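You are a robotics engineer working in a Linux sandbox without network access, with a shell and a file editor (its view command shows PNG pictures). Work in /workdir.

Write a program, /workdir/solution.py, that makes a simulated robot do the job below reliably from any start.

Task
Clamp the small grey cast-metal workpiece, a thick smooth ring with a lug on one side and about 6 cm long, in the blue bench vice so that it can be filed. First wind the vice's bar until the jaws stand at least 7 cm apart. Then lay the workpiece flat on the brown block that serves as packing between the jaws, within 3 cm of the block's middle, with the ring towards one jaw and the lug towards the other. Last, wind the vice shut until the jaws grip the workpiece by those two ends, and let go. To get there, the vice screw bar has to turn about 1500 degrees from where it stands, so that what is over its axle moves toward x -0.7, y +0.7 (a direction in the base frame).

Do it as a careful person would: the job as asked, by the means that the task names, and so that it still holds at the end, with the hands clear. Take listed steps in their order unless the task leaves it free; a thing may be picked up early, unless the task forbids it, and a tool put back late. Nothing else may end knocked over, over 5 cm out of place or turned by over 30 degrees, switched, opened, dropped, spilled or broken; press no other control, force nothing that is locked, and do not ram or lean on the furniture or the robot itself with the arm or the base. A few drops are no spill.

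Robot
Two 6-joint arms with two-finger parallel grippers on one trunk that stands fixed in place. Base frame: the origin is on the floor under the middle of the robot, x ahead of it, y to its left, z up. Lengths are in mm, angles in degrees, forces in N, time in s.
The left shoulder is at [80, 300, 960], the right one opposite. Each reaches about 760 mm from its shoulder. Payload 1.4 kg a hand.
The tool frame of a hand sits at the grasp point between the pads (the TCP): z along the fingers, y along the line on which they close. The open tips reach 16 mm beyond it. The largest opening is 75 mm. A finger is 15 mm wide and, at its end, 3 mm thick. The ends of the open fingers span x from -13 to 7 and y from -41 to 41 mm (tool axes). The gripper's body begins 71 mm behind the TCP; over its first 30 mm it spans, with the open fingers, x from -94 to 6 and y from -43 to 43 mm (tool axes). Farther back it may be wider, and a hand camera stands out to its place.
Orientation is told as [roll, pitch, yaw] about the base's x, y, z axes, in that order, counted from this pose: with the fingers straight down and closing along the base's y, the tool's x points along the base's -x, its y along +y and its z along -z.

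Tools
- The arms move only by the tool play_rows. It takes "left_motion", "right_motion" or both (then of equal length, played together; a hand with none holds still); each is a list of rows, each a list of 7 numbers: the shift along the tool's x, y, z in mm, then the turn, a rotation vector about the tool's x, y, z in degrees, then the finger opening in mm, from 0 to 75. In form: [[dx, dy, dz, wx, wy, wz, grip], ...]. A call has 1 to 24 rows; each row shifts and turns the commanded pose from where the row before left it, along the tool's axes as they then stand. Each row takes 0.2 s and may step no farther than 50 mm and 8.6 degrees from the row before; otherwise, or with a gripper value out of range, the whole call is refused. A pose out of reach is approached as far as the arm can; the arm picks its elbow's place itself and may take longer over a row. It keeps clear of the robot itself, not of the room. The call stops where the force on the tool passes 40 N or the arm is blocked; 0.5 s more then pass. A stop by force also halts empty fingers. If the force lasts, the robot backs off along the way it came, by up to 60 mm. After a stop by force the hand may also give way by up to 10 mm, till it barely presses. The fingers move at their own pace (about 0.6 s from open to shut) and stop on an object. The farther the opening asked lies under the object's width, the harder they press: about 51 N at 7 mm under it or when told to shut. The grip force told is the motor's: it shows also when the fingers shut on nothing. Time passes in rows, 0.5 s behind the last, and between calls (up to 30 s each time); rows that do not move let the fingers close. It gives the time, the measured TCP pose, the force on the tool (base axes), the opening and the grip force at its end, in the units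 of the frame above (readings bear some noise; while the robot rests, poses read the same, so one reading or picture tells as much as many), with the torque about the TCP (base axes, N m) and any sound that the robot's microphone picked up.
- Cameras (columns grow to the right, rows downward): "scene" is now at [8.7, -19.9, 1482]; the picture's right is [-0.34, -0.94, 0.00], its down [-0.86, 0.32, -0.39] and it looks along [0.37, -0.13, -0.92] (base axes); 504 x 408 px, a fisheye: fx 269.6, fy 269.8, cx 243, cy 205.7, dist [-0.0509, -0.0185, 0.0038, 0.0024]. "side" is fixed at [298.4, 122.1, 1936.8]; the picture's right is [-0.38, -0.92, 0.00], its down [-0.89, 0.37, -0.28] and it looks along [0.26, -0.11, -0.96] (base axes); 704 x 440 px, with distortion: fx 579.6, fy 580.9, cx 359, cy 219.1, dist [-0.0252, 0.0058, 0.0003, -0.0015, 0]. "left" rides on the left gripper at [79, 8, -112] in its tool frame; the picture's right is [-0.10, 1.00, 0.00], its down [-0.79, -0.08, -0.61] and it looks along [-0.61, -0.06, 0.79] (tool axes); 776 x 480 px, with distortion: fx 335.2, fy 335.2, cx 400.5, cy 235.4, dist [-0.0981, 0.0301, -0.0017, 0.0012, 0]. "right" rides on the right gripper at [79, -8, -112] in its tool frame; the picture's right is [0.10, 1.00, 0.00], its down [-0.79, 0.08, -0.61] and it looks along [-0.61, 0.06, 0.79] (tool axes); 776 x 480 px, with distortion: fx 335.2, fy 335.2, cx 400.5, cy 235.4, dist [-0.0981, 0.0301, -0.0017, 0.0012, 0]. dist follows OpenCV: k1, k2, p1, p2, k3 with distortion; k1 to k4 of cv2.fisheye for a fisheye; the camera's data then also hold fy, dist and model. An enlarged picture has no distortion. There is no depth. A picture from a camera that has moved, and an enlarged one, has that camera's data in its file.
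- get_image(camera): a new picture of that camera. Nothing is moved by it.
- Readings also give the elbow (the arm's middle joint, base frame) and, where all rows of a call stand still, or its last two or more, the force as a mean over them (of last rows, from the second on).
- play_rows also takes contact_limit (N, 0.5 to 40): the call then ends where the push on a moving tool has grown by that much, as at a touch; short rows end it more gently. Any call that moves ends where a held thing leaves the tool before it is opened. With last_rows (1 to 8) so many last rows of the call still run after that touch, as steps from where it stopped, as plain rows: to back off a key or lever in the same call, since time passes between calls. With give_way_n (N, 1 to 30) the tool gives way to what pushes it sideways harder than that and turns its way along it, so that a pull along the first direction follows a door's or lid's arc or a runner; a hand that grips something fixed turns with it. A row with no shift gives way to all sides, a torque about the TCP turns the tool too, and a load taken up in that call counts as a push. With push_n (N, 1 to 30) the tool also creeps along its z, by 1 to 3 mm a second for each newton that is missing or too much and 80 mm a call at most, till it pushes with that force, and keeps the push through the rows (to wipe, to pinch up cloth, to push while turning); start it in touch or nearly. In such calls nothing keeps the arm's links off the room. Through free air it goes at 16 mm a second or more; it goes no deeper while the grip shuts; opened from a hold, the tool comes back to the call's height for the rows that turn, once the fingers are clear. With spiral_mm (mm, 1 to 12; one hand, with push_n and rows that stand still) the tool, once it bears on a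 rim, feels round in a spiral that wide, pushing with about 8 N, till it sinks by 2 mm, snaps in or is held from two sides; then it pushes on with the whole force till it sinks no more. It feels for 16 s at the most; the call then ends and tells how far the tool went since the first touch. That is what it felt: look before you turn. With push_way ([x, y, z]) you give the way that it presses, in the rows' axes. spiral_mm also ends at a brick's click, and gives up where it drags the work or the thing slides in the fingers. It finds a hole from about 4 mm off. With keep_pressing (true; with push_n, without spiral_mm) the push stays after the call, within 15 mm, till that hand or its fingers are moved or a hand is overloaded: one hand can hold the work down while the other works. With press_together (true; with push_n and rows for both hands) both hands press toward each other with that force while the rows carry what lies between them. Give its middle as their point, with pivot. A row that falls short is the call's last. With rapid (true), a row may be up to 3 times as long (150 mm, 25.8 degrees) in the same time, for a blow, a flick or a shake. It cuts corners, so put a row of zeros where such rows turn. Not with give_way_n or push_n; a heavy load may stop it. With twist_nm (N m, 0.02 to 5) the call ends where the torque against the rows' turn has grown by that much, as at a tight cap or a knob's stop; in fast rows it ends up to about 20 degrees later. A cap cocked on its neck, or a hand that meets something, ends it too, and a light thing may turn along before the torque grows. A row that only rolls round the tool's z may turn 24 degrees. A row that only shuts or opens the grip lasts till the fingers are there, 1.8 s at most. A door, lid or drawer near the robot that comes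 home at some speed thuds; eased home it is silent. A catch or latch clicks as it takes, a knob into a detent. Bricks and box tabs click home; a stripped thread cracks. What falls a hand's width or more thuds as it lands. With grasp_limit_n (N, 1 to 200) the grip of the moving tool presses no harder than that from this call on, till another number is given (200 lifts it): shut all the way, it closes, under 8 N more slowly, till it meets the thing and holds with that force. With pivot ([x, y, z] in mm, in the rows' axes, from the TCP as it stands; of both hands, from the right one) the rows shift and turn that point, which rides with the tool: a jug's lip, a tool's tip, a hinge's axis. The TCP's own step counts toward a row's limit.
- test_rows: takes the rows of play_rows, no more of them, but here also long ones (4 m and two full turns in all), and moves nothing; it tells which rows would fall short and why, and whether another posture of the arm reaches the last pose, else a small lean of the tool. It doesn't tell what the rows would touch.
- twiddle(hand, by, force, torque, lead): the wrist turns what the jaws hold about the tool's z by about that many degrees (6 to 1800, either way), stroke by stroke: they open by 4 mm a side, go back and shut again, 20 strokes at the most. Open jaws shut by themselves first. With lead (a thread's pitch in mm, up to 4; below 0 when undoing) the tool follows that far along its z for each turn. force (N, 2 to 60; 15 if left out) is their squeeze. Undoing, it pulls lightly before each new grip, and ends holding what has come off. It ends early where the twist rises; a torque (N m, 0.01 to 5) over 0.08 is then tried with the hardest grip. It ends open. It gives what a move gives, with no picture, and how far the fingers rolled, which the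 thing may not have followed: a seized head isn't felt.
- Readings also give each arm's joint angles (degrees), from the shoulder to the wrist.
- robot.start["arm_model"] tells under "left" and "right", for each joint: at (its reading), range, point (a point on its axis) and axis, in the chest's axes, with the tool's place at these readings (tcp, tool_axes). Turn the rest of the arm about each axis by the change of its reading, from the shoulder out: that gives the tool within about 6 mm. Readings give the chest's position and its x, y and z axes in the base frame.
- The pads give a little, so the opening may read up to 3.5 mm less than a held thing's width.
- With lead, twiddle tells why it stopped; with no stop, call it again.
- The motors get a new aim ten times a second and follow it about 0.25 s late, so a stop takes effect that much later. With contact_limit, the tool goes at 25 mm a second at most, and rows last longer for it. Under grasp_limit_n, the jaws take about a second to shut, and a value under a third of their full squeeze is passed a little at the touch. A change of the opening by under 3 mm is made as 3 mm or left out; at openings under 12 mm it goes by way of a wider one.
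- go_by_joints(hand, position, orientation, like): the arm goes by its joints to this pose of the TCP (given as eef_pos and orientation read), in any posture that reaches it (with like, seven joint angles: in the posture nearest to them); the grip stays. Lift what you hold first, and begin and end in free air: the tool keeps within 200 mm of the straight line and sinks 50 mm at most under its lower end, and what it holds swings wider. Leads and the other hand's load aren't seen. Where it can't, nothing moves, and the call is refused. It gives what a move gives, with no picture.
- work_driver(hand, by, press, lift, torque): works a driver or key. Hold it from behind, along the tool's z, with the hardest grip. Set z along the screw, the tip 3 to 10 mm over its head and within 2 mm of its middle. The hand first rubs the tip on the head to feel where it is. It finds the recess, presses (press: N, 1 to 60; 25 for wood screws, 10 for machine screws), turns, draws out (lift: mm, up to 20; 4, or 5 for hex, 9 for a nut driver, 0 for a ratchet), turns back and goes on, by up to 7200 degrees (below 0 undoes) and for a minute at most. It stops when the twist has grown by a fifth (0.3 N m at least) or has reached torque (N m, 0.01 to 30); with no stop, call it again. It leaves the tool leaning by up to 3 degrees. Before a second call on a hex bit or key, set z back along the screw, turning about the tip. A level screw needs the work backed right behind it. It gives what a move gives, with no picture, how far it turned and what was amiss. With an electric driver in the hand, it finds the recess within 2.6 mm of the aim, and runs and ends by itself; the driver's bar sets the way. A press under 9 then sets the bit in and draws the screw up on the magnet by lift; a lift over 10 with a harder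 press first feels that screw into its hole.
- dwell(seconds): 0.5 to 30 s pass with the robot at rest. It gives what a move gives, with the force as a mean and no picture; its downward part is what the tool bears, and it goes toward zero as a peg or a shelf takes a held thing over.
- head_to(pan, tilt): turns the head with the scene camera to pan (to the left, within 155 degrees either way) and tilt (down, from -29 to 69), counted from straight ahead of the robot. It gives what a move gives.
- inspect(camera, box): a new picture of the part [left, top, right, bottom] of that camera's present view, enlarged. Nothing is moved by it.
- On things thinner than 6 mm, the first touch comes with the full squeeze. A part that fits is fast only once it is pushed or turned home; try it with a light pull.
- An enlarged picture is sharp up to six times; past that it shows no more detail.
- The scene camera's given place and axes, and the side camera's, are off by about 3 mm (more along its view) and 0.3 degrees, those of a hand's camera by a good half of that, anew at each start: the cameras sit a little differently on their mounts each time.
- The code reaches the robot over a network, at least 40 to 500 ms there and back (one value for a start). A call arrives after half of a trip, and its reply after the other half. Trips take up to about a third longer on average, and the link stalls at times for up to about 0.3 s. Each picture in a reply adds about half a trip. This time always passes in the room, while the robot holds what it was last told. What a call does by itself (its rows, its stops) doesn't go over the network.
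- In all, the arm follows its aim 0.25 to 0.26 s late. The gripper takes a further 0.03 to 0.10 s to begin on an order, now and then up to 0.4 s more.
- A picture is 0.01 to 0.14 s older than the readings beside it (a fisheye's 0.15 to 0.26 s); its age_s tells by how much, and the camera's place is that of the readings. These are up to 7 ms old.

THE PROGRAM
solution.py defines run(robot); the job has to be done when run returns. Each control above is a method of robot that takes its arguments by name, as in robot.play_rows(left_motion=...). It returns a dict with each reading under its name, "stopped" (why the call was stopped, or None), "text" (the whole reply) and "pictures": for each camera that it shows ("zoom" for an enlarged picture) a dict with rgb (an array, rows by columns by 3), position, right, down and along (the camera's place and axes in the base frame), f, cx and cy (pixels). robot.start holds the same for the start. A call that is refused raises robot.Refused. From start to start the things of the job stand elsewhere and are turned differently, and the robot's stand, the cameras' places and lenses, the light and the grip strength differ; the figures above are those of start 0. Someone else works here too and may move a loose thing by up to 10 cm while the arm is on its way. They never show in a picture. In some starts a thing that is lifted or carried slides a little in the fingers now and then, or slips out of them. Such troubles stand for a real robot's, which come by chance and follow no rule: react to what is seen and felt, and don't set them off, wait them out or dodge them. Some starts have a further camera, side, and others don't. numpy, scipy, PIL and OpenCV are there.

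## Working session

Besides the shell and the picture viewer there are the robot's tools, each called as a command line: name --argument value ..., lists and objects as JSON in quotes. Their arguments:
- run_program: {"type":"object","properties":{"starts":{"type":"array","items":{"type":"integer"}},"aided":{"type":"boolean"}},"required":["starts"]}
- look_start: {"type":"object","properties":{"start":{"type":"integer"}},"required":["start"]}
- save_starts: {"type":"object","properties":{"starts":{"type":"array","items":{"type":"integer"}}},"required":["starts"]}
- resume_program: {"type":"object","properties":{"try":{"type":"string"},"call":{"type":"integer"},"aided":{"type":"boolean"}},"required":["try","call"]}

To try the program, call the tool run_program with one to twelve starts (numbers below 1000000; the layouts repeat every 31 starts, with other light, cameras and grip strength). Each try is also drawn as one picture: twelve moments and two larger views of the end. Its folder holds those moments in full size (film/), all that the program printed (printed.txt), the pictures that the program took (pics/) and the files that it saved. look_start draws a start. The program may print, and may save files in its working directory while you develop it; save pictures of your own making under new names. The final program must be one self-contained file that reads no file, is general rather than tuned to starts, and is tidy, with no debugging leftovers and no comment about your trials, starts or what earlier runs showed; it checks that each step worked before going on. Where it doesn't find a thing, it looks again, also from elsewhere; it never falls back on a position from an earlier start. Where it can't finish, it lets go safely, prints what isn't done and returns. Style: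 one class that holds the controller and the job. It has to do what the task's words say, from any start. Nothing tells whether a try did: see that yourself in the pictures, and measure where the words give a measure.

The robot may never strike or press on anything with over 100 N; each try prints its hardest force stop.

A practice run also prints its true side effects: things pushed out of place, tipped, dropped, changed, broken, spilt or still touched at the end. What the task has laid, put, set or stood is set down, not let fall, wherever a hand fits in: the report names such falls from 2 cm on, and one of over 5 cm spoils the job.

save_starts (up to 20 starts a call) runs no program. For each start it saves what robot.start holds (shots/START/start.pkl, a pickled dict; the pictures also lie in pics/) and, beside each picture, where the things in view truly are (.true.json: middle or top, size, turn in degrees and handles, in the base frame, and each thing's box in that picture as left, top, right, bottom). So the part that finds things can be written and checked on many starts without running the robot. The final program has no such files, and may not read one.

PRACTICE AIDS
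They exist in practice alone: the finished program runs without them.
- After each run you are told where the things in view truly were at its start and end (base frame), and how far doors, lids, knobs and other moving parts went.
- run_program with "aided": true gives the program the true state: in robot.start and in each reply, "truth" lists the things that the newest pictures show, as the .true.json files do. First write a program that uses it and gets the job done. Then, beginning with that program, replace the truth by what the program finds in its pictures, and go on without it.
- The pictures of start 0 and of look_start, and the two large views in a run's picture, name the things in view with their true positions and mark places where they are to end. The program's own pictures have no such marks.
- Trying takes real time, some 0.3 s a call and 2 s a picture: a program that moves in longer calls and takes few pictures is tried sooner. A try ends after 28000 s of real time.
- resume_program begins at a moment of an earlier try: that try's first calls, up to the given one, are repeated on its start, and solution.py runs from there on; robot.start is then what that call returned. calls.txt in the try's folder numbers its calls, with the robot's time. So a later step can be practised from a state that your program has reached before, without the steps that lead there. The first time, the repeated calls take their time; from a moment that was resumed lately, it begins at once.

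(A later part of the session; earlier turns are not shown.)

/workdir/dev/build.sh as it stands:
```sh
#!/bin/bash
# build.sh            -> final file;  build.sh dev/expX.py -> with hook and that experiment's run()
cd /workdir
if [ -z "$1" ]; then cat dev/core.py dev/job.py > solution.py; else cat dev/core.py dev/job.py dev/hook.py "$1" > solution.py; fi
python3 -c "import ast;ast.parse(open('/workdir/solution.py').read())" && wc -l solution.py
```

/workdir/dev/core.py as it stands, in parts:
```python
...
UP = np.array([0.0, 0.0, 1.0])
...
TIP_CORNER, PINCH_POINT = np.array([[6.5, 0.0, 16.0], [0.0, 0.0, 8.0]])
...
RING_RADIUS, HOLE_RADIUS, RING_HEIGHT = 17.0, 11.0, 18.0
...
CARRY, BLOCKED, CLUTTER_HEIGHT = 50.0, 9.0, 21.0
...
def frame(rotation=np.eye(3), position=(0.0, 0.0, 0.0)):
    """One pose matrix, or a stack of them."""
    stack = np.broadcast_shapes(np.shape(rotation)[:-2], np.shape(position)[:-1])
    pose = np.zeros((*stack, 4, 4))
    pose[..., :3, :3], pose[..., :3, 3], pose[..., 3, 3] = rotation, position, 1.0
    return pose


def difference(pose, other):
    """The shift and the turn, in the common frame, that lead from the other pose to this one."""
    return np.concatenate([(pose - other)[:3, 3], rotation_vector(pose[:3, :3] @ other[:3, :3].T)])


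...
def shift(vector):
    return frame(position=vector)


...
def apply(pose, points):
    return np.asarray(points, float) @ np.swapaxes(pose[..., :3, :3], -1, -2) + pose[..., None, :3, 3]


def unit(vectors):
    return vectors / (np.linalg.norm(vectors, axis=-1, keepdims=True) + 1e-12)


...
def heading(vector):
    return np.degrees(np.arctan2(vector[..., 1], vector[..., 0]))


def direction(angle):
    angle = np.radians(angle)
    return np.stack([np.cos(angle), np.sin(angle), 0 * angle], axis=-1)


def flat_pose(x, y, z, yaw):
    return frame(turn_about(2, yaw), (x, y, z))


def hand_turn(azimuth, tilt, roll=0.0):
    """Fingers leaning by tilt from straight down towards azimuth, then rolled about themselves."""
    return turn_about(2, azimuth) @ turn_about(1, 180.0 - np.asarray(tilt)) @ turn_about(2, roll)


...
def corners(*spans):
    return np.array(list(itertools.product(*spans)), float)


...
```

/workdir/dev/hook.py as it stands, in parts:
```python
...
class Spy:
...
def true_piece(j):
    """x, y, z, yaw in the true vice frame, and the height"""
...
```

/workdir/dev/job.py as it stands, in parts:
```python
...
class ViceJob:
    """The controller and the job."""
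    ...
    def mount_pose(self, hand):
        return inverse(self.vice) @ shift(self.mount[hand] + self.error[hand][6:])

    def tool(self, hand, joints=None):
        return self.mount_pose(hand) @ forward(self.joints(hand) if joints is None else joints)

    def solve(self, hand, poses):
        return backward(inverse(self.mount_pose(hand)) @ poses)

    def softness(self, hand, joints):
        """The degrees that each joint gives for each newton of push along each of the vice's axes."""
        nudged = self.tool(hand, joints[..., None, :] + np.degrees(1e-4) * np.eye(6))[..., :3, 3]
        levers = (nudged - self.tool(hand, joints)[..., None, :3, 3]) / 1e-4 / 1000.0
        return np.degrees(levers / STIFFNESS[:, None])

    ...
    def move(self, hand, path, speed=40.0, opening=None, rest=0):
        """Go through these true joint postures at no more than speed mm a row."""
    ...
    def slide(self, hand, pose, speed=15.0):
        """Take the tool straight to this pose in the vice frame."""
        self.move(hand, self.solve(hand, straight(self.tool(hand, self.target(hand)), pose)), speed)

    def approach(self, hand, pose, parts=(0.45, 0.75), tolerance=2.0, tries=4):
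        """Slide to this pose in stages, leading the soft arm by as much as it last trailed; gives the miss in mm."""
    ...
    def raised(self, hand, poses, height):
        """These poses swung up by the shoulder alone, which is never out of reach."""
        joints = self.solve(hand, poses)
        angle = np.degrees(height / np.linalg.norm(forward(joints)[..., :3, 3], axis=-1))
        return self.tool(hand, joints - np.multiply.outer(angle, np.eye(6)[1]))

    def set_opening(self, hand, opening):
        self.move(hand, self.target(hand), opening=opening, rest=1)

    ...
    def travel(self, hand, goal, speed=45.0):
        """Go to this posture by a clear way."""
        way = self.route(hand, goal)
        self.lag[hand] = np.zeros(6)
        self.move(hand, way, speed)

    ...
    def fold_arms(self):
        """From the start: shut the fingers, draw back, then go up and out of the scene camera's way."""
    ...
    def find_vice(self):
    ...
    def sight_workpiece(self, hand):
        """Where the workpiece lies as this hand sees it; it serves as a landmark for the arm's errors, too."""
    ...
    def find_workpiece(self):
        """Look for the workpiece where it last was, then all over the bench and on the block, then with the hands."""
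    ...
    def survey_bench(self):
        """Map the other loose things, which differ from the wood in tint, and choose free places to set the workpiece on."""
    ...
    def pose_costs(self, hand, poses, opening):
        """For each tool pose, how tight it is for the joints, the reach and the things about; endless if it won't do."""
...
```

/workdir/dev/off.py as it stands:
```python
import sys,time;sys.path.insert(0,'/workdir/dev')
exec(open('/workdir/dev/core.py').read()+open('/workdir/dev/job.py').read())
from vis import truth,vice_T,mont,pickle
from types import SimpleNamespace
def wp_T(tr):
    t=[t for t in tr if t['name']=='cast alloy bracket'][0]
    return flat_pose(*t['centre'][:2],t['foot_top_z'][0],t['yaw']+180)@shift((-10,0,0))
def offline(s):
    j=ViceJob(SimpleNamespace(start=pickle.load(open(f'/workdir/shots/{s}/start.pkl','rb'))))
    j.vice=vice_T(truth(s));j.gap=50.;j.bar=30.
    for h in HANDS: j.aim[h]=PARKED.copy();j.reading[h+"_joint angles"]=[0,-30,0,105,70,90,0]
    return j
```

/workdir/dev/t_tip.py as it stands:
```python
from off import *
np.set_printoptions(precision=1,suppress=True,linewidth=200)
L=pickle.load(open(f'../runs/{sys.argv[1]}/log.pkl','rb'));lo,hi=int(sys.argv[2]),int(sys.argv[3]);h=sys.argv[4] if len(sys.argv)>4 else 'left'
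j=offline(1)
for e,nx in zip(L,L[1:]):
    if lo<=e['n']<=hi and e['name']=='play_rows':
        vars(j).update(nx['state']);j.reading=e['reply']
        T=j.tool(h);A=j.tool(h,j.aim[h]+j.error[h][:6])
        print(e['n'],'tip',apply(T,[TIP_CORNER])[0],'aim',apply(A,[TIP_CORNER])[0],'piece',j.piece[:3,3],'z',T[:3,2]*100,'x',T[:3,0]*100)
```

resume_program --try "022_start97" --call 93 --aided true

```text
start 97: the program ran to its end; ended at 166 s after 32 calls; force stops 0; side effects: none; picture: runs/025_start97/film.png
truly, at the start (base frame, mm): vice screw bar middle [475.0, -70.0, 914.0], turned to 3000.0 degrees (shut 0.0, open 200.0); cast alloy bracket middle [806.0, 86.0, 877.0], turned 48.0 degrees; sanding block middle [572.0, -70.0, 945.0], turned -90.0 degrees; front wheel axle middle [630.0, 259.0, 878.0], turned 0.0 degrees; axle nut middle [630.0, 167.0, 878.0], turned 0.0 degrees; vice jaw middle [550.0, -70.0, 938.0], slid to 50.0 (shut 0.0, open 80.0); greasy drive sprocket middle [690.0, 260.0, 873.0], turned -90.0 degrees
truly, at the end (base frame, mm): vice screw bar middle [450.0, -70.0, 914.0], turned to 4482.8 degrees (shut 0.0, open 200.0); cast alloy bracket middle [779.0, 89.0, 877.0], turned 49.0 degrees; sanding block middle [547.0, -70.0, 945.0], turned -90.0 degrees; axle nut middle [630.0, 167.0, 878.0], turned 0.0 degrees; front wheel axle middle [630.0, 259.0, 878.0], turned 0.0 degrees; greasy drive sprocket middle [690.0, 260.0, 873.0], turned -90.0 degrees; vice jaw middle [525.0, -70.0, 938.0], slid to 74.7 (shut 0.0, open 80.0); kitchen scale tare button middle [844.0, 215.0, 887.0], slid to -0.0 (shut 0.0, open 2.0); rusty exhaust hanger middle [930.0, 50.0, 885.0], turned -15.0 degrees; kitchen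 scale middle [930.0, 270.0, 877.0], turned -90.0 degrees; bench grinder switch middle [1045.0, -20.0, 896.0], turned to -7.0 degrees (shut -7.0, open 7.0)
truly, parts that move: vice screw bar turns from 0 (shut) to 200 (open) degrees: 3000 at the start, 3000 to 4482.8 on the way, 4482.8 at the end; vice jaw slides from 0 (shut) to 80 (open) mm: 50 at the start, 50 to 74.7 on the way, 74.7 at the end; kitchen scale tare button slides from 0 (shut) to 2 (open) mm: -0 at the start, -0 to -0 on the way, -0 at the end; bench grinder switch turns from -7 (shut) to 7 (open) degrees: -7 at the start, -7 to -7 on the way, -7 at the end; bench grinder wheels turns from 0 (shut) to 180 (open) degrees: 0 at the start, 0 to 0 on the way, 0 at the end
(94, 0) tip [214.3 163.2  20.8] aim z 14 true [ 215.   163.4    0.  -132.    18.     0. ] room 3.3
(94, 4) tip [214.5 163.2  20.7] aim z 14 true [ 215.   163.4    0.  -132.    18.     0. ] room 3.0
(94, 8) tip [214.2 163.2  18.6] aim z 14 true [ 215.   163.4    0.  -132.    18.     0. ] room 1.1
(94, 12) tip [214.2 163.2  18.6] aim z 14 true [ 215.   163.4    0.  -132.    18.     0. ] room 1.1
(95, 0) tip [206.9 164.4  19.1] aim z 14 true [ 209.1  164.3    0.  -133.    18.     0. ] room 0.3
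(95, 2) tip [194.6 166.   19.2] aim z 14 true [ 197.1  165.3    0.  -133.    18.     0. ] room 0.5
(95, 4) tip [180.8 166.1  18.5] aim z 14 true [ 189.8  166.5    0.  -131.    18.     0. ] room 0.0
(95, 6) tip [164.5 167.3   7.2] aim z 14 true [ 186.8  166.5    0.  -131.    18.     0. ] room -7.8
(95, 8) tip [151.5 171.5   4.9] aim z 14 true [ 186.8  166.5    0.  -131.    18.     0. ] room -8.7
(95, 10) tip [138.5 171.9   5.3] aim z 14 true [ 186.8  166.5    0.  -131.    18.     0. ] room -8.3
(95, 12) tip [124.7 173.5   5.7] aim z 14 true [ 186.8  166.5    0.  -131.    18.     0. ] room -7.9
(95, 14) tip [110.1 173.2   5. ] aim z 14 true [ 186.8  166.5    0.  -131.    18.     0. ] room -9.1
(95, 16) tip [ 97.1 171.3   4.2] aim z 14 true [ 186.8  166.5    0.  -131.    18.     0. ] room -10.0
(95, 18) tip [ 82.9 171.1   3.5] aim z 14 true [ 186.8  166.5    0.  -131.    18.     0. ] room -7.4
(95, 20) tip [ 69.9 172.8   4.3] aim z 14 true [ 186.8  166.5    0.  -131.    18.     0. ] room -3.5
(95, 22) tip [ 55.9 174.1   1.3] aim z 14 true [ 186.8  166.5    0.  -131.    18.     0. ] room 1.5
```

```bash
cd /workdir/dev; export OMP_NUM_THREADS=1; python t_tip.py 024_start129 212 226 left; grep -v "push_bar\|sight_vice\|hand fit" ../runs/024_start129/trace.txt | grep -A9 "^#209" | cut -c1-200; python t_tip.py 024_start129 60 68 left;  python t_tip.py 024_start128 60 67 left
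```

```text
213 tip [-367.3  367.5  209.4] aim [-369.8  368.9  207.7] piece [147.3 206.7   0. ] z [ 58.    1.1 -81.4] x [-81.4   0.8 -58. ]
214 tip [ 84.2 218.1  60.9] aim [ 87.3 216.8  60.7] piece [147.3 206.7   0. ] z [ 88.  -19.5 -43.4] x [21.3 97.7 -0.8]
216 tip [118.9 208.6  59.2] aim [120.1 209.6  52.9] piece [147.3 206.7   0. ] z [ 89.6 -19.7 -39.8] x [21.3 97.7 -0.3]
217 tip [138.6 204.9  49.4] aim [139.9 206.6  42.2] piece [147.3 206.7   0. ] z [ 89.7 -19.4 -39.8] x [21.  97.8 -0.3]
218 tip [156.7 198.7  45. ] aim [158.1 202.9  37.5] piece [147.3 206.7   0. ] z [ 89.7 -19.6 -39.6] x [21.2 97.7 -0.4]
220 tip [159.  203.   42.8] aim [158.9 205.9  36.9] piece [147.3 206.7   0. ] z [ 89.7 -20.  -39.5] x [21.7 97.6 -0.1]
222 tip [156.9 202.8  27. ] aim [157.  206.7  14. ] piece [147.3 206.7   0. ] z [ 88.7 -19.9 -41.7] x [22.2 97.5  0.6]
223 tip [157.1 203.8  13.8] aim [141.8 209.9 -41.1] piece [147.3 206.7   0. ] z [ 88.3 -19.9 -42.5] x [22.2 97.5  0.6]
224 tip [ 43.7 183.   -1. ] aim [ 26.6 180.8 -31.8] piece [147.3 206.7   0. ] z [ 87.7 -17.8 -44.6] x [20.5 97.9  1.2]
225 tip [ 41.8 179.2  -0. ] aim [ 41.6 176.1   8.7] piece [147.3 206.7   0. ] z [ 87.8 -18.4 -44.2] x [21.1 97.7  1.3]
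226 tip [ 44.6 176.1  35.9] aim [ 46.9 176.9  48.8] piece [ 32. 176.   0.] z [ 89.8 -19.3 -39.5] x [21.  97.8  0.2]
#209 t=469 drag: left, 6, [-117.5, -30.6, -0. ], [ 32. , 176. , 0. , -120.2, 0. ], true, [ 144.9, 205.8, 0. , -118. , 18. , 0. ]
#211 t=473 find_workpiece: [ 147.3, 206.7, 0. , -119. , 0. ], true, [ 144.9, 205.8, 0. , -118. , 18. , 0. ]
#212 t=473 plan_move: inf, l [147.3 206.7 0. ] az-119 t10 l4, l [-48.5 0. 92. ] az0 t10 l4, 0.0
   track: ring 1.00 lug 0.62 [-1.2 -1.   1.4 -0.   0.  -0.1]
#215 t=484 sight_workpiece: [ 146.4, 206.7, 0.3, -118.9, 0. ], true, [ 144.9, 205.8, 0. , -118. , 18. , 0. ], [-0.5, 0.9, 0.1, 0.7, -0.4, -1.2, 3. , 0.3, -0. ]
#218 t=490 approach: [ 0.1, -2.5, 0.4, -0. , 0.2, 0.2], push, [ 3.9, -0.4, -1.7], true, [ 144.9, 205.8, 0. , -118. , 18. , 0. ]
   track: ring 1.00 lug 0.65 [-0.5  2.2 -1.   0.1  0.3  0.3]
#219 t=490 sight_workpiece: [ 147.3, 207.3, 0.1, -118.9, 0. ], true, [ 144.9, 205.8, 0. , -118. , 18. , 0. ], [-0.6, 0.8, 0. , 0.6, -0.3, -1.1, 3. , 0.1, -0.1]
#220 t=493 approach: [ 1.4, 1.2, -1.6, 0.1, 0.1, -0.1], push, [ 2.8, -0.3, -1. ], true, [ 144.9, 205.8, 0. , -118. , 18. , 0. ]
   track: ring 0.96 lug 0.57 [ 0.3  1.2  2.   0.1 -0.1  0.1]
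60 tip [146.1 223.1  60.1] aim [146.1 221.8  52.8] piece [176.3 209.5   0. ] z [ 85.  -43.6 -29.7] x [45.9 88.9  0.7]
61 tip [164.8 212.9  51.6] aim [164.1 212.4  42.4] piece [176.3 209.5   0. ] z [ 84.8 -43.7 -30.1] x [46.1 88.8  0.9]
62 tip [179.6 205.7  42.8] aim [178.6 203.7  36. ] piece [176.3 209.5   0. ] z [ 84.7 -43.6 -30.5] x [46.1 88.7  1. ]
64 tip [179.3 205.7  22.9] aim [178.2 204.3  11.8] piece [176.3 209.5   0. ] z [ 83.9 -43.4 -32.8] x [45.9 88.8  0.1]
65 tip [180.9 204.   15.8] aim [163.7 207.4 -45.5] piece [176.3 209.5   0. ] z [ 84.3 -43.6 -31.6] x [46.  88.8  0.2]
66 tip [159.3 203.5  14.5] aim [139.6 203.9 -43.6] piece [176.3 209.5   0. ] z [ 84.3 -43.  -32.2] x [45.5 89.   0.2]
67 tip [159.  200.5  18.2] aim [154.8 200.4  10. ] piece [176.3 209.5   0. ] z [ 84.7 -43.1 -31.2] x [45.6 89.   0.9]
68 tip [160.2 200.2  47.1] aim [162.5 199.7  67.8] piece [153.  205.6   0. ] z [ 85.6 -43.3 -28.2] x [45.5 89.   1.6]
60 tip [213.1 162.5  48.4] aim [212.6 160.   37.5] piece [217.  163.5   0. ] z [ 87.9 -37.1 -30. ] x [38.9 92.1  0.1]
61 tip [212.4 162.1  39.5] aim [212.1 159.5  34.3] piece [217.  163.5   0. ] z [ 87.8 -37.4 -29.8] x [39.4 91.9  0.7]
63 tip [211.8 161.2  25.5] aim [210.8 160.1  10.3] piece [217.  163.5   0. ] z [ 87.3 -37.  -31.8] x [39.  92.1  0.1]
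64 tip [212.7 161.3  18.4] aim [196.8 163.9 -48.5] piece [217.  163.5   0. ] z [ 87.4 -36.9 -31.6] x [38.9 92.1  0.3]
65 tip [ 56.9 190.6  18.3] aim [ 35.1 195.3 -35.6] piece [217.  163.5   0. ] z [ 87.9 -37.7 -29.2] x [39.8 91.7  1.3]
66 tip [ 56.4 191.   20.7] aim [ 49.8 190.6   6.2] piece [217.  163.5   0. ] z [ 88.3 -37.3 -28.4] x [39.3 92.   1.2]
67 tip [ 57.4 191.1  57. ] aim [ 60.  189.6  70.1] piece [ 56. 194.   0.] z [ 89.6 -38.  -23. ] x [39.3 92.   1.1]
```

```bash
cd /workdir; cat > dev/exp10.py <<'E'

def trial(j, hand, roll, slope, beyond, lat, press_n, length):
    place = j.piece[:3, 3]
    outward = heading(place - j.mount_pose(hand)[:3, 3])
    aside, tilts = corners(range(-40, 41, 2), np.arange(45, 76, 0.5)).T
    R = hand_turn(outward + aside, tilts, roll)
    side = -np.sign(roll) * np.eye(3)[1]
    slopes = np.degrees(np.arcsin((R[:, 2, :] * unit(side / 3.0 - UP)).sum(-1)))
    across = direction(outward + aside + 90 * np.sign(roll))
    tip = place + RING_HEIGHT * UP + beyond * direction(outward + aside) + lat * across
    poses = frame(R, tip - R @ (TIP_CORNER + 3 * side))
    cost = j.pose_costs(hand, poses, 0.0) * 0.1 + 3 * np.abs(slopes - slope) + np.abs(aside + 12 * np.sign(roll)) / 10
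    k = cost.argmin()
    if not np.isfinite(cost[k]):
        return None
    pose, az = poses[k], outward + aside[k]
    way = -np.linspace(0, length, 8)[:, None] * direction(az)
    j.set_opening(hand, 0.0)
    j.travel(hand, j.solve(hand, shift(40.0 * UP - 50.0 * unit(pose[:3, 2] * (1, 1, 0))) @ pose))
    for look in range(4):
        seen = j.sight_workpiece(hand)[:3, 3]
        pose, place = shift(seen - place) @ pose, seen
        over = j.raised(hand, pose, 24.0)
        if look == 3 or np.linalg.norm(difference(over, j.tool(hand))[:2]) < 2.0:
            break
        j.approach(hand, over, () if look else (0.45, 0.75), 2.0, 2)
    joints = j.solve(hand, shift(way) @ pose)
    press = j.softness(hand, joints) @ UP * -press_n
    before = true_piece(j)
    j.move(hand, joints[0], 5.0)
    j.lag[hand][2] -= np.clip(difference(j.tool(hand), pose)[2], 0.0, 15.0)
    j.move(hand, joints[0] + press[0], 5.0, rest=2)
    corner = TIP_CORNER + 3 * side
    t0 = apply(j.tool(hand), [corner])[0]
    j.robot.get_image(camera=hand)
    pressed = true_piece(j)
    rel = t0 - (place + (pressed[:3] - before[:3]) * (1, 1, 0))
    j.move(hand, joints + press, 7.0)
    t1 = apply(j.tool(hand), [corner])[0]
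    j.robot.get_image(camera=hand)
    after = true_piece(j)
    j.move(hand, joints[-1], 9.0)
    j.lag[hand] = np.zeros(6)
    j.slide(hand, j.raised(hand, j.tool(hand), CARRY), 9.0)
    j.robot.get_image(camera=hand)
    end = true_piece(j)
    d = direction(az)
    row = (roll, slopes[k], beyond, lat, press_n, rel @ d, rel @ across[k], t0[2], t1[2], (t0 - t1) @ d, (pressed[:3] - after[:3]) @ d, after[5], end[5], (pressed[:3] - before[:3]) @ d)
    j.piece = flat_pose(*(place + (end[:3] - before[:3]))[:2], 0.0, end[3])
    return row


def run(robot):
    import io, contextlib
    spy = Spy(robot)
    j = spy.job = ViceJob(spy)
    rng = np.random.default_rng(int(abs(robot.start["left_eef_pos"][0] * 1000 + robot.start["pictures"]["scene"]["rgb"].sum())))
    rows = []
    with contextlib.redirect_stdout(io.StringIO()):
        j.fold_arms(); j.find_vice(); j.find_workpiece(); j.survey_bench()
        for k in range(16):
            roll = rng.choice([90, 90, 90, 75, 60])
            args = (roll, rng.uniform(0, 13), rng.uniform(-7, 1), rng.uniform(-3, 9) if roll == 90 else rng.uniform(-4, 4), rng.choice([2, 3.5, 7]))
            if j.piece[0, 3] > 200:
                args = (90, 4, rng.uniform(-7, -3), rng.uniform(-3, 7), rng.choice([2, 3.5, 7]))
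            try:
                row = trial(j, "left", *args, 26.0)
            except RuntimeError as e:
                rows.append(str(e)); break
            if row:
                rows.append(row)
                if row[12] > 30 or j.piece[0, 3] < 50:
                    break
    pickle.dump(rows, open("rows.pkl", "wb"))
E
dev/build.sh dev/exp10.py
```

```text
1715 solution.py
```

run_program --starts '[4,35,66,97,128,159,190,221]' --aided true

```text
start 4: the program ran to its end; ended at 249 s after 219 calls; force stops 0; side effects: none; picture: runs/026_start4/film.png
truly, at the start (base frame, mm): vice screw bar middle [475.0, -70.0, 914.0], turned to 3000.0 degrees (shut 0.0, open 200.0); cast alloy bracket middle [806.0, 86.0, 877.0], turned 48.0 degrees; sanding block middle [572.0, -70.0, 945.0], turned -90.0 degrees; front wheel axle middle [630.0, 259.0, 878.0], turned 0.0 degrees; axle nut middle [630.0, 167.0, 878.0], turned 0.0 degrees; vice jaw middle [550.0, -70.0, 938.0], slid to 50.0 (shut 0.0, open 80.0); greasy drive sprocket middle [690.0, 260.0, 873.0], turned -90.0 degrees
truly, at the end (base frame, mm): vice screw bar middle [475.0, -70.0, 914.0], turned to 3000.0 degrees (shut 0.0, open 200.0); cast alloy bracket middle [635.0, 135.0, 877.0], turned 37.0 degrees; sanding block middle [572.0, -70.0, 945.0], turned -90.0 degrees; axle nut middle [628.0, 170.0, 878.0], turned -1.0 degrees; front wheel axle middle [629.0, 262.0, 878.0], turned -1.0 degrees; greasy drive sprocket middle [690.0, 260.0, 873.0], turned -90.0 degrees; vice jaw middle [550.0, -70.0, 938.0], slid to 50.0 (shut 0.0, open 80.0); kitchen scale tare button middle [844.0, 215.0, 887.0], slid to -0.0 (shut 0.0, open 2.0); rusty exhaust hanger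 middle [930.0, 50.0, 885.0], turned -15.0 degrees; kitchen scale middle [930.0, 270.0, 877.0], turned -90.0 degrees; bench grinder switch middle [1045.0, -20.0, 896.0], turned to -7.0 degrees (shut -7.0, open 7.0)
truly, parts that move: vice screw bar turns from 0 (shut) to 200 (open) degrees: 3000 at the start, 3000 to 3000 on the way, 3000 at the end; vice jaw slides from 0 (shut) to 80 (open) mm: 50 at the start, 50 to 50 on the way, 50 at the end; kitchen scale tare button slides from 0 (shut) to 2 (open) mm: -0 at the start, -0 to -0 on the way, -0 at the end; bench grinder switch turns from -7 (shut) to 7 (open) degrees: -7 at the start, -7 to -7 on the way, -7 at the end; bench grinder wheels turns from 0 (shut) to 180 (open) degrees: 0 at the start, 0 to 0 on the way, 0 at the end

start 35: the program ran to its end; ended at 230 s after 198 calls; force stops 0; side effects: none; picture: runs/026_start35/film.png
truly, at the start (base frame, mm): vice screw bar middle [475.0, -70.0, 914.0], turned to 3000.0 degrees (shut 0.0, open 200.0); cast alloy bracket middle [806.0, 86.0, 877.0], turned 48.0 degrees; sanding block middle [572.0, -70.0, 945.0], turned -90.0 degrees; front wheel axle middle [630.0, 259.0, 878.0], turned 0.0 degrees; axle nut middle [630.0, 167.0, 878.0], turned 0.0 degrees; vice jaw middle [550.0, -70.0, 938.0], slid to 50.0 (shut 0.0, open 80.0); greasy drive sprocket middle [690.0, 260.0, 873.0], turned -90.0 degrees
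truly, at the end (base frame, mm): vice screw bar middle [475.0, -70.0, 914.0], turned to 3000.0 degrees (shut 0.0, open 200.0); cast alloy bracket middle [623.0, 137.0, 877.0], turned 40.0 degrees; sanding block middle [572.0, -70.0, 945.0], turned -90.0 degrees; axle nut middle [629.0, 168.0, 878.0], turned 0.0 degrees; front wheel axle middle [629.0, 260.0, 878.0], turned 0.0 degrees; greasy drive sprocket middle [690.0, 260.0, 873.0], turned -90.0 degrees; vice jaw middle [550.0, -70.0, 938.0], slid to 50.0 (shut 0.0, open 80.0); kitchen scale tare button middle [844.0, 215.0, 887.0], slid to -0.0 (shut 0.0, open 2.0); kitchen scale middle [930.0, 270.0, 877.0], turned -90.0 degrees; rusty exhaust hanger middle [930.0, 50.0, 885.0], turned -15.0 degrees
truly, parts that move: vice screw bar turns from 0 (shut) to 200 (open) degrees: 3000 at the start, 3000 to 3000 on the way, 3000 at the end; vice jaw slides from 0 (shut) to 80 (open) mm: 50 at the start, 50 to 50 on the way, 50 at the end; kitchen scale tare button slides from 0 (shut) to 2 (open) mm: -0 at the start, -0 to -0 on the way, -0 at the end; bench grinder switch turns from -7 (shut) to 7 (open) degrees: -7 at the start, -7 to -7 on the way, -7 at the end; bench grinder wheels turns from 0 (shut) to 180 (open) degrees: 0 at the start, 0 to 0 on the way, 0 at the end

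start 66: the program ran to its end; ended at 67 s after 46 calls; force stops 0; side effects: none; picture: runs/026_start66/film.png
truly, at the start (base frame, mm): vice screw bar middle [475.0, -70.0, 914.0], turned to 3000.0 degrees (shut 0.0, open 200.0); cast alloy bracket middle [806.0, 86.0, 877.0], turned 48.0 degrees; sanding block middle [572.0, -70.0, 945.0], turned -90.0 degrees; front wheel axle middle [630.0, 259.0, 878.0], turned 0.0 degrees; axle nut middle [630.0, 167.0, 878.0], turned 0.0 degrees; vice jaw middle [550.0, -70.0, 938.0], slid to 50.0 (shut 0.0, open 80.0); greasy drive sprocket middle [690.0, 260.0, 873.0], turned -90.0 degrees
truly, at the end (base frame, mm): vice screw bar middle [475.0, -70.0, 914.0], turned to 3000.0 degrees (shut 0.0, open 200.0); cast alloy bracket middle [771.0, 95.0, 882.0], turned 76.0 degrees; sanding block middle [572.0, -70.0, 945.0], turned -90.0 degrees; axle nut middle [630.0, 167.0, 878.0], turned 0.0 degrees; kitchen scale tare button middle [844.0, 215.0, 887.0], slid to -0.0 (shut 0.0, open 2.0); greasy drive sprocket middle [690.0, 260.0, 873.0], turned -90.0 degrees; front wheel axle middle [630.0, 259.0, 878.0], turned 0.0 degrees; rusty exhaust hanger middle [930.0, 50.0, 885.0], turned -15.0 degrees; kitchen scale middle [930.0, 270.0, 877.0], turned -90.0 degrees; vice jaw middle [550.0, -70.0, 938.0], slid to 50.0 (shut 0.0, open 80.0); bench grinder switch middle [1045.0, -20.0, 896.0], turned to -7.0 degrees (shut -7.0, open 7.0); bench grinder wheels middle [1120.0, -20.0, 993.0], turned to 0.0 degrees (shut 0.0, open 180.0); round engine cover middle [922.0, 514.0, 877.0], turned -70.0 degrees
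truly, parts that move: vice screw bar turns from 0 (shut) to 200 (open) degrees: 3000 at the start, 3000 to 3000 on the way, 3000 at the end; vice jaw slides from 0 (shut) to 80 (open) mm: 50 at the start, 50 to 50 on the way, 50 at the end; kitchen scale tare button slides from 0 (shut) to 2 (open) mm: -0 at the start, -0 to -0 on the way, -0 at the end; bench grinder switch turns from -7 (shut) to 7 (open) degrees: -7 at the start, -7 to -7 on the way, -7 at the end; bench grinder wheels turns from 0 (shut) to 180 (open) degrees: 0 at the start, 0 to 0 on the way, 0 at the end

start 97: the program ran to its end; ended at 290 s after 215 calls; force stops 0; side effects: none; picture: runs/026_start97/film.png
truly, at the start (base frame, mm): vice screw bar middle [475.0, -70.0, 914.0], turned to 3000.0 degrees (shut 0.0, open 200.0); cast alloy bracket middle [806.0, 86.0, 877.0], turned 48.0 degrees; sanding block middle [572.0, -70.0, 945.0], turned -90.0 degrees; front wheel axle middle [630.0, 259.0, 878.0], turned 0.0 degrees; axle nut middle [630.0, 167.0, 878.0], turned 0.0 degrees; vice jaw middle [550.0, -70.0, 938.0], slid to 50.0 (shut 0.0, open 80.0); greasy drive sprocket middle [690.0, 260.0, 873.0], turned -90.0 degrees
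truly, at the end (base frame, mm): vice screw bar middle [475.0, -70.0, 914.0], turned to 3000.0 degrees (shut 0.0, open 200.0); cast alloy bracket middle [628.0, 138.0, 877.0], turned 60.0 degrees; sanding block middle [572.0, -70.0, 945.0], turned -90.0 degrees; axle nut middle [618.0, 170.0, 878.0], turned -4.0 degrees; front wheel axle middle [624.0, 262.0, 878.0], turned -4.0 degrees; greasy drive sprocket middle [690.0, 260.0, 873.0], turned -90.0 degrees; kitchen scale tare button middle [844.0, 215.0, 887.0], slid to -0.0 (shut 0.0, open 2.0); vice jaw middle [550.0, -70.0, 938.0], slid to 50.0 (shut 0.0, open 80.0); kitchen scale middle [930.0, 270.0, 877.0], turned -90.0 degrees; rusty exhaust hanger middle [930.0, 50.0, 885.0], turned -15.0 degrees
truly, parts that move: vice screw bar turns from 0 (shut) to 200 (open) degrees: 3000 at the start, 3000 to 3000 on the way, 3000 at the end; vice jaw slides from 0 (shut) to 80 (open) mm: 50 at the start, 50 to 50 on the way, 50 at the end; kitchen scale tare button slides from 0 (shut) to 2 (open) mm: -0 at the start, -0 to -0 on the way, -0 at the end; bench grinder switch turns from -7 (shut) to 7 (open) degrees: -7 at the start, -7 to -7 on the way, -7 at the end; bench grinder wheels turns from 0 (shut) to 180 (open) degrees: 0 at the start, 0 to 0 on the way, 0 at the end

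start 128: the program ran to its end; ended at 242 s after 223 calls; force stops 0; side effects: none; picture: runs/026_start128/film.png
truly, at the start (base frame, mm): vice screw bar middle [475.0, -70.0, 914.0], turned to 3000.0 degrees (shut 0.0, open 200.0); cast alloy bracket middle [806.0, 86.0, 877.0], turned 48.0 degrees; sanding block middle [572.0, -70.0, 945.0], turned -90.0 degrees; front wheel axle middle [630.0, 259.0, 878.0], turned 0.0 degrees; axle nut middle [630.0, 167.0, 878.0], turned 0.0 degrees; vice jaw middle [550.0, -70.0, 938.0], slid to 50.0 (shut 0.0, open 80.0); greasy drive sprocket middle [690.0, 260.0, 873.0], turned -90.0 degrees
truly, at the end (base frame, mm): vice screw bar middle [475.0, -70.0, 914.0], turned to 3000.0 degrees (shut 0.0, open 200.0); cast alloy bracket middle [630.0, 138.0, 877.0], turned 54.0 degrees; sanding block middle [572.0, -70.0, 945.0], turned -90.0 degrees; axle nut middle [613.0, 170.0, 878.0], turned -2.0 degrees; front wheel axle middle [616.0, 262.0, 878.0], turned -2.0 degrees; greasy drive sprocket middle [690.0, 260.0, 873.0], turned -90.0 degrees; vice jaw middle [550.0, -70.0, 938.0], slid to 50.0 (shut 0.0, open 80.0); kitchen scale tare button middle [844.0, 215.0, 887.0], slid to -0.0 (shut 0.0, open 2.0); kitchen scale middle [930.0, 270.0, 877.0], turned -90.0 degrees; rusty exhaust hanger middle [930.0, 50.0, 885.0], turned -15.0 degrees
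truly, parts that move: vice screw bar turns from 0 (shut) to 200 (open) degrees: 3000 at the start, 3000 to 3000 on the way, 3000 at the end; vice jaw slides from 0 (shut) to 80 (open) mm: 50 at the start, 50 to 50 on the way, 50 at the end; kitchen scale tare button slides from 0 (shut) to 2 (open) mm: -0 at the start, -0 to -0 on the way, -0 at the end; bench grinder switch turns from -7 (shut) to 7 (open) degrees: -7 at the start, -7 to -7 on the way, -7 at the end; bench grinder wheels turns from 0 (shut) to 180 (open) degrees: 0 at the start, 0 to 0 on the way, 0 at the end

start 159: the program ran to its end; ended at 190 s after 173 calls; force stops 0; side effects: none; picture: runs/026_start159/film.png
truly, at the start (base frame, mm): vice screw bar middle [475.0, -70.0, 914.0], turned to 3000.0 degrees (shut 0.0, open 200.0); cast alloy bracket middle [806.0, 86.0, 877.0], turned 48.0 degrees; sanding block middle [572.0, -70.0, 945.0], turned -90.0 degrees; front wheel axle middle [630.0, 259.0, 878.0], turned 0.0 degrees; axle nut middle [630.0, 167.0, 878.0], turned 0.0 degrees; vice jaw middle [550.0, -70.0, 938.0], slid to 50.0 (shut 0.0, open 80.0); greasy drive sprocket middle [690.0, 260.0, 873.0], turned -90.0 degrees
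truly, at the end (base frame, mm): vice screw bar middle [475.0, -70.0, 914.0], turned to 3000.0 degrees (shut 0.0, open 200.0); cast alloy bracket middle [625.0, 144.0, 877.0], turned 47.0 degrees; sanding block middle [572.0, -70.0, 945.0], turned -90.0 degrees; axle nut middle [613.0, 172.0, 878.0], turned -5.0 degrees; front wheel axle middle [622.0, 264.0, 878.0], turned -5.0 degrees; greasy drive sprocket middle [690.0, 260.0, 873.0], turned -90.0 degrees; kitchen scale tare button middle [844.0, 215.0, 887.0], slid to -0.0 (shut 0.0, open 2.0); vice jaw middle [550.0, -70.0, 938.0], slid to 50.0 (shut 0.0, open 80.0); kitchen scale middle [930.0, 270.0, 877.0], turned -90.0 degrees; rusty exhaust hanger middle [930.0, 50.0, 885.0], turned -15.0 degrees
truly, parts that move: vice screw bar turns from 0 (shut) to 200 (open) degrees: 3000 at the start, 3000 to 3000 on the way, 3000 at the end; vice jaw slides from 0 (shut) to 80 (open) mm: 50 at the start, 50 to 50 on the way, 50 at the end; kitchen scale tare button slides from 0 (shut) to 2 (open) mm: -0 at the start, -0 to -0 on the way, -0 at the end; bench grinder switch turns from -7 (shut) to 7 (open) degrees: -7 at the start, -7 to -7 on the way, -7 at the end; bench grinder wheels turns from 0 (shut) to 180 (open) degrees: 0 at the start, 0 to 0 on the way, 0 at the end

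start 190: the program ran to its end; ended at 219 s after 168 calls; force stops 0; side effects: none; picture: runs/026_start190/film.png
truly, at the start (base frame, mm): vice screw bar middle [475.0, -70.0, 914.0], turned to 3000.0 degrees (shut 0.0, open 200.0); cast alloy bracket middle [806.0, 86.0, 877.0], turned 48.0 degrees; sanding block middle [572.0, -70.0, 945.0], turned -90.0 degrees; front wheel axle middle [630.0, 259.0, 878.0], turned 0.0 degrees; axle nut middle [630.0, 167.0, 878.0], turned 0.0 degrees; vice jaw middle [550.0, -70.0, 938.0], slid to 50.0 (shut 0.0, open 80.0); greasy drive sprocket middle [690.0, 260.0, 873.0], turned -90.0 degrees
truly, at the end (base frame, mm): vice screw bar middle [475.0, -70.0, 914.0], turned to 3000.0 degrees (shut 0.0, open 200.0); cast alloy bracket middle [639.0, 129.0, 877.0], turned 42.0 degrees; sanding block middle [572.0, -70.0, 945.0], turned -90.0 degrees; axle nut middle [615.0, 171.0, 878.0], turned -5.0 degrees; front wheel axle middle [622.0, 263.0, 878.0], turned -5.0 degrees; greasy drive sprocket middle [690.0, 260.0, 873.0], turned -90.0 degrees; kitchen scale tare button middle [844.0, 215.0, 887.0], slid to -0.0 (shut 0.0, open 2.0); vice jaw middle [550.0, -70.0, 938.0], slid to 50.0 (shut 0.0, open 80.0); kitchen scale middle [930.0, 270.0, 877.0], turned -90.0 degrees; rusty exhaust hanger middle [930.0, 50.0, 885.0], turned -15.0 degrees; bench grinder switch middle [1045.0, -20.0, 896.0], turned to -7.0 degrees (shut -7.0, open 7.0)
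truly, parts that move: vice screw bar turns from 0 (shut) to 200 (open) degrees: 3000 at the start, 3000 to 3000 on the way, 3000 at the end; vice jaw slides from 0 (shut) to 80 (open) mm: 50 at the start, 50 to 50 on the way, 50 at the end; kitchen scale tare button slides from 0 (shut) to 2 (open) mm: -0 at the start, -0 to -0 on the way, -0 at the end; bench grinder switch turns from -7 (shut) to 7 (open) degrees: -7 at the start, -7 to -7 on the way, -7 at the end; bench grinder wheels turns from 0 (shut) to 180 (open) degrees: 0 at the start, 0 to 0 on the way, 0 at the end

start 221: the program ran to its end; ended at 202 s after 175 calls; force stops 0; side effects: none; picture: runs/026_start221/film.png
truly, at the start (base frame, mm): vice screw bar middle [475.0, -70.0, 914.0], turned to 3000.0 degrees (shut 0.0, open 200.0); cast alloy bracket middle [806.0, 86.0, 877.0], turned 48.0 degrees; sanding block middle [572.0, -70.0, 945.0], turned -90.0 degrees; front wheel axle middle [630.0, 259.0, 878.0], turned 0.0 degrees; axle nut middle [630.0, 167.0, 878.0], turned 0.0 degrees; vice jaw middle [550.0, -70.0, 938.0], slid to 50.0 (shut 0.0, open 80.0); greasy drive sprocket middle [690.0, 260.0, 873.0], turned -90.0 degrees
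truly, at the end (base frame, mm): vice screw bar middle [475.0, -70.0, 914.0], turned to 3000.0 degrees (shut 0.0, open 200.0); cast alloy bracket middle [668.0, 129.0, 877.0], turned 86.0 degrees; sanding block middle [572.0, -70.0, 945.0], turned -90.0 degrees; axle nut middle [629.0, 167.0, 878.0], turned 0.0 degrees; greasy drive sprocket middle [690.0, 260.0, 873.0], turned -90.0 degrees; front wheel axle middle [630.0, 259.0, 878.0], turned 0.0 degrees; kitchen scale tare button middle [844.0, 215.0, 887.0], slid to -0.0 (shut 0.0, open 2.0); vice jaw middle [550.0, -70.0, 938.0], slid to 50.0 (shut 0.0, open 80.0); rusty exhaust hanger middle [930.0, 50.0, 885.0], turned -15.0 degrees; kitchen scale middle [930.0, 270.0, 877.0], turned -90.0 degrees; bench grinder switch middle [1045.0, -20.0, 896.0], turned to -7.0 degrees (shut -7.0, open 7.0)
truly, parts that move: vice screw bar turns from 0 (shut) to 200 (open) degrees: 3000 at the start, 3000 to 3000 on the way, 3000 at the end; vice jaw slides from 0 (shut) to 80 (open) mm: 50 at the start, 50 to 50 on the way, 50 at the end; kitchen scale tare button slides from 0 (shut) to 2 (open) mm: -0 at the start, -0 to -0 on the way, -0 at the end; bench grinder switch turns from -7 (shut) to 7 (open) degrees: -7 at the start, -7 to -7 on the way, -7 at the end; bench grinder wheels turns from 0 (shut) to 180 (open) degrees: 0 at the start, 0 to 0 on the way, 0 at the end
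```

```bash
cd /workdir; cat > dev/t_rows.py <<'E'
import pickle,glob,sys,numpy as np
R=[]
for pat in sys.argv[1:]:
  for f in sorted(glob.glob(f'/workdir/runs/{pat}_*/rows.pkl')):
    for r in pickle.load(open(f,'rb')):
        if isinstance(r,str): print(f,r)
        else: R.append((*r,int(f.split('start')[1].split('/')[0])))
R=np.array(R);R=R[np.lexsort((R[:,1],R[:,0]))]
print('roll slope bey lat N | along across z0 z1 | tip ring tilt end pushed start')
for r in R: print('%d %4.1f %4.1f %4.1f %.1f | %4.1f %4.1f %4.1f %4.1f | %2.0f %2.0f %d %d %2.0f s%d'%tuple(r))
E
python dev/t_rows.py 026
```

```text
roll slope bey lat N | along across z0 z1 | tip ring tilt end pushed start
60  0.4 -2.7 -1.3 2.0 | -2.5 -2.0 13.8 13.8 | 21 21 0 0  1 s4
60  0.9 -6.9  2.3 3.5 | -7.6  1.4 13.4 13.2 | 21 19 0 0  0 s35
60  1.4 -0.9  3.5 3.5 | -1.6  3.4 11.9 13.4 | 18 15 0 0  2 s159
60  1.4 -6.9 -3.1 2.0 | -7.7 -4.0 13.7 13.5 | 21 20 0 0  1 s35
60  1.9 -2.7  2.5 2.0 | -1.8  2.4 14.0 15.0 | 19 18 0 0  0 s221
60  2.9 -3.4  2.5 7.0 | -4.1  1.2 11.6  1.0 | 25 25 91 90  1 s66
60  4.8 -4.2 -1.6 2.0 | -6.0 -1.1 15.5 16.8 | 19 19 0 0  0 s128
60  5.8 -0.7  2.4 2.0 | -1.8  2.3 14.2 14.4 | 19 19 0 0 -0 s97
60  6.3 -5.6  0.5 3.5 | -6.7  0.8 12.1 12.8 | 19 18 0 0  0 s4
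60  6.3 -3.9  0.0 7.0 | -5.9 -0.5  9.6 10.6 | 19 18 0 0  0 s4
60  7.3 -2.2 -3.4 7.0 | -4.4 -3.9  9.1 11.7 | 21 20 0 0  2 s221
60  7.8 -1.6 -3.7 3.5 | -2.5 -3.4 11.7 12.1 | 19 18 0 0  0 s35
60  9.3 -1.0  0.2 2.0 | -0.4 -0.3 14.7 15.9 | 17 17 0 0  0 s128
60  9.3 -3.6  3.3 3.5 | -3.8  2.4 12.4 12.7 | 18 17 0 0  0 s190
60 12.7 -0.7  0.6 2.0 | -2.8  1.3 11.8 12.7 | 21 21 0 0  1 s221
60 13.2 -6.5 -0.3 7.0 | -9.1 -0.9 10.8  0.6 | 23 28 90 0  1 s221
75  0.7 -3.9 -0.5 2.0 | -4.2 -0.5 11.6 13.4 | 20 19 0 0  0 s35
75  1.1  0.4  1.0 7.0 | -0.4  1.9  9.8  9.9 | 19 18 0 0  0 s4
75  2.1 -6.4 -1.1 3.5 | -7.2 -1.0 13.2 14.3 | 20 21 0 0  1 s190
75  4.6 -4.4 -3.9 7.0 | -4.2 -4.3 11.3 11.9 | 20 18 0 0  0 s4
75  5.1 -3.1 -3.3 2.0 | -3.3 -3.8 11.9 13.1 | 20 20 0 0  0 s159
75  7.1 -2.1  0.7 7.0 | -4.3  1.0  9.3  9.8 | 19 18 1 0  0 s221
75  7.1 -7.0 -0.3 2.0 | -6.7 -0.1 14.5 14.2 | 19 18 0 0  0 s190
75  7.6 -5.8  1.6 2.0 | -5.7 -0.2 13.7 14.3 | 20 20 0 0  0 s221
75 10.6 -4.4 -3.2 2.0 | -4.7 -4.0 16.0 16.1 | 19 19 0 0  0 s128
75 12.1 -0.3  1.1 3.5 | -0.7 -0.0 10.0 11.4 | 17 16 0 0  0 s159
90  0.1 -6.3  4.1 3.5 | -6.3  4.9 13.8 14.8 | 21 22 0 0  0 s159
90  0.1 -3.9  7.0 7.0 | -4.2  6.4 12.8 13.6 | 21 21 0 0  1 s97
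90  0.1 -5.7 -2.0 2.0 | -7.3 -2.3 15.2  9.5 | 24  0 0 0  0 s128
90  0.1 -3.3  1.2 3.5 | -0.7 -0.1 13.0  7.1 | 27  1 0 0  0 s35
90  0.6 -5.5  5.1 2.0 | -5.6  5.0 13.8 15.2 | 21 21 0 0  0 s159
90  0.6 -0.7 -0.2 3.5 |  0.3  0.4 12.8 13.6 | 22  8 0 0  0 s35
90  0.6 -3.3  1.9 2.0 | -2.0  1.9 15.5  4.1 | 26  4 0 0  0 s4
90  1.1 -4.7  4.6 3.5 | -4.9  4.2 13.6 14.6 | 24 21 0 0  2 s159
90  1.1 -3.5  1.4 2.0 | -2.8  3.9 16.8 16.2 | 23 21 0 0  2 s190
90  1.1 -4.5  2.4 2.0 | -3.7  1.9 15.1 15.7 | 23 20 0 0  0 s190
90  1.6 -2.9  2.7 7.0 | -1.7  1.6 11.9 -1.3 | 27  0 0 0  0 s221
90  1.6 -3.7 -0.4 7.0 | -2.9 -0.9 12.9 12.7 | 21 17 0 0  0 s128
90  1.6 -4.4  1.7 7.0 | -4.9  0.6 11.0 10.9 | 23 21 0 0  1 s35
90  2.1 -1.7  8.3 2.0 | -1.4  7.6 14.2 15.9 | 20 11 0 0  0 s190
90  2.6  0.5  4.4 7.0 | -0.0  3.6 12.4 13.0 | 20 19 0 0  0 s128
90  2.6 -4.0  4.6 7.0 | -6.3  4.7 10.9 11.7 | 19 18 0 0  1 s221
90  3.1 -4.4  5.8 7.0 | -4.3  4.0 11.7 11.3 | 23 23 0 0  0 s128
90  3.6 -3.8  6.7 2.0 | -5.5  6.0 12.8 12.7 | 20 20 0 0  1 s159
90  3.6 -4.0  8.4 2.0 | -3.3  9.8 15.9 16.0 | 20 11 0 0  0 s97
90  4.1 -7.0 -2.0 3.5 | -6.4 -1.7 13.9  2.6 | 26  2 0 0  1 s4
90  4.1 -6.6 -1.9 7.0 | -8.4 -3.7 11.0 10.7 | 23 22 0 0  0 s4
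90  4.1 -1.5  1.1 2.0 |  0.3  0.5 15.1 15.7 | 21 16 0 0  0 s4
90  4.1 -4.6  4.0 7.0 | -4.9  4.0 13.7 12.7 | 22 22 0 0  2 s66
90  4.1 -6.8  2.9 3.5 | -6.4  1.5 15.5 16.2 | 20 18 0 0 -1 s97
90  4.1 -4.9 -2.7 7.0 | -5.3 -3.7 12.2 12.8 | 20 16 0 0  0 s97
90  4.1 -1.4  3.3 7.0 | -3.3  3.2 12.5 12.3 | 20 19 0 0  1 s97
90  4.6 -1.3  0.4 7.0 | -1.3  0.1 13.1 13.4 | 20 17 0 0  0 s128
90  4.6 -3.4  6.8 3.5 | -4.3  5.6 13.7 14.2 | 20 19 0 0  2 s190
90  5.1  0.3  1.4 3.5 |  0.2  1.4 12.8 12.7 | 19 16 0 0  0 s159
90  5.1 -5.9  6.6 3.5 | -6.0  5.6 13.9 15.4 | 21 21 0 0  1 s97
90  5.6 -1.0  4.7 3.5 | -0.0  4.6 14.5 15.0 | 20 12 0 0  0 s4
90  6.1  0.4  2.5 2.0 |  0.5  0.9 16.2 15.8 | 20 18 0 0  0 s97
90  7.1 -6.6  3.9 2.0 | -6.9  2.7 15.6 -0.4 | 25  2 0 0  0 s4
90  7.6 -6.3  8.8 7.0 | -6.8  8.9 10.3 11.0 | 18 13 0 0  0 s159
90  8.1 -0.2  0.4 2.0 |  2.2  0.8 15.3 16.0 | 20 19 0 0 -1 s128
90  8.1 -3.5  3.1 2.0 | -4.4  2.1 13.0 14.6 | 19 19 0 0  1 s35
90  8.6 -4.9  3.0 3.5 | -4.3  2.3 12.6 14.0 | 20 19 0 0  0 s35
90  9.6 -6.9 -1.1 3.5 | -6.4  0.1 15.3 -1.7 | 25  2 0 0  0 s190
90  9.6 -4.8  2.7 7.0 | -4.5  2.7 12.7 12.2 | 19 17 0 0  0 s190
90  9.6 -6.3  0.4 3.5 | -6.4  1.0 13.8  1.0 | 23  1 0 0  0 s221
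90  9.6 -4.1  5.7 2.0 | -3.8  4.9 13.5 13.3 | 20 19 0 0  0 s35
90 10.1 -4.3  6.1 3.5 | -6.9  5.8 12.0 12.3 | 19 18 0 0  1 s35
90 10.1 -2.3  6.2 2.0 | -2.0  5.2 13.6 14.2 | 20 18 0 0  1 s4
90 10.1 -2.4  8.0 3.5 | -3.1  6.6 13.0 13.0 | 19 18 0 0  0 s97
90 10.6 -4.2  8.0 3.5 | -4.5  6.4 13.8 13.7 | 19 18 0 0  1 s190
90 11.1 -6.4  0.9 7.0 | -5.5 -0.1 12.9 -3.4 | 26  0 0 0  0 s128
90 11.1 -2.9 -2.7 3.5 | -3.3 -2.7 16.3 -0.9 | 28  2 0 0  0 s97
90 12.1  0.6 -0.7 2.0 |  1.7  1.5 14.9 14.9 | 23 21 0 0  0 s128
90 12.1 -2.9  0.3 2.0 | -2.7 -0.9 15.8 -0.8 | 27  2 0 0  0 s97
90 12.6 -5.9  1.6 2.0 | -6.2 -0.5 15.3  0.0 | 26  0 0 0  0 s128
90 12.6  0.2  4.0 2.0 |  0.2  1.7 12.9 13.5 | 19 17 0 0  0 s159
90 12.6 -2.3 -2.8 7.0 | -2.7 -4.3 13.2 13.8 | 21 12 0 0  0 s97
90 23.6 -0.8  8.6 3.5 | -2.3  7.8 11.6 12.9 | 16 17 0 0  1 s221
```

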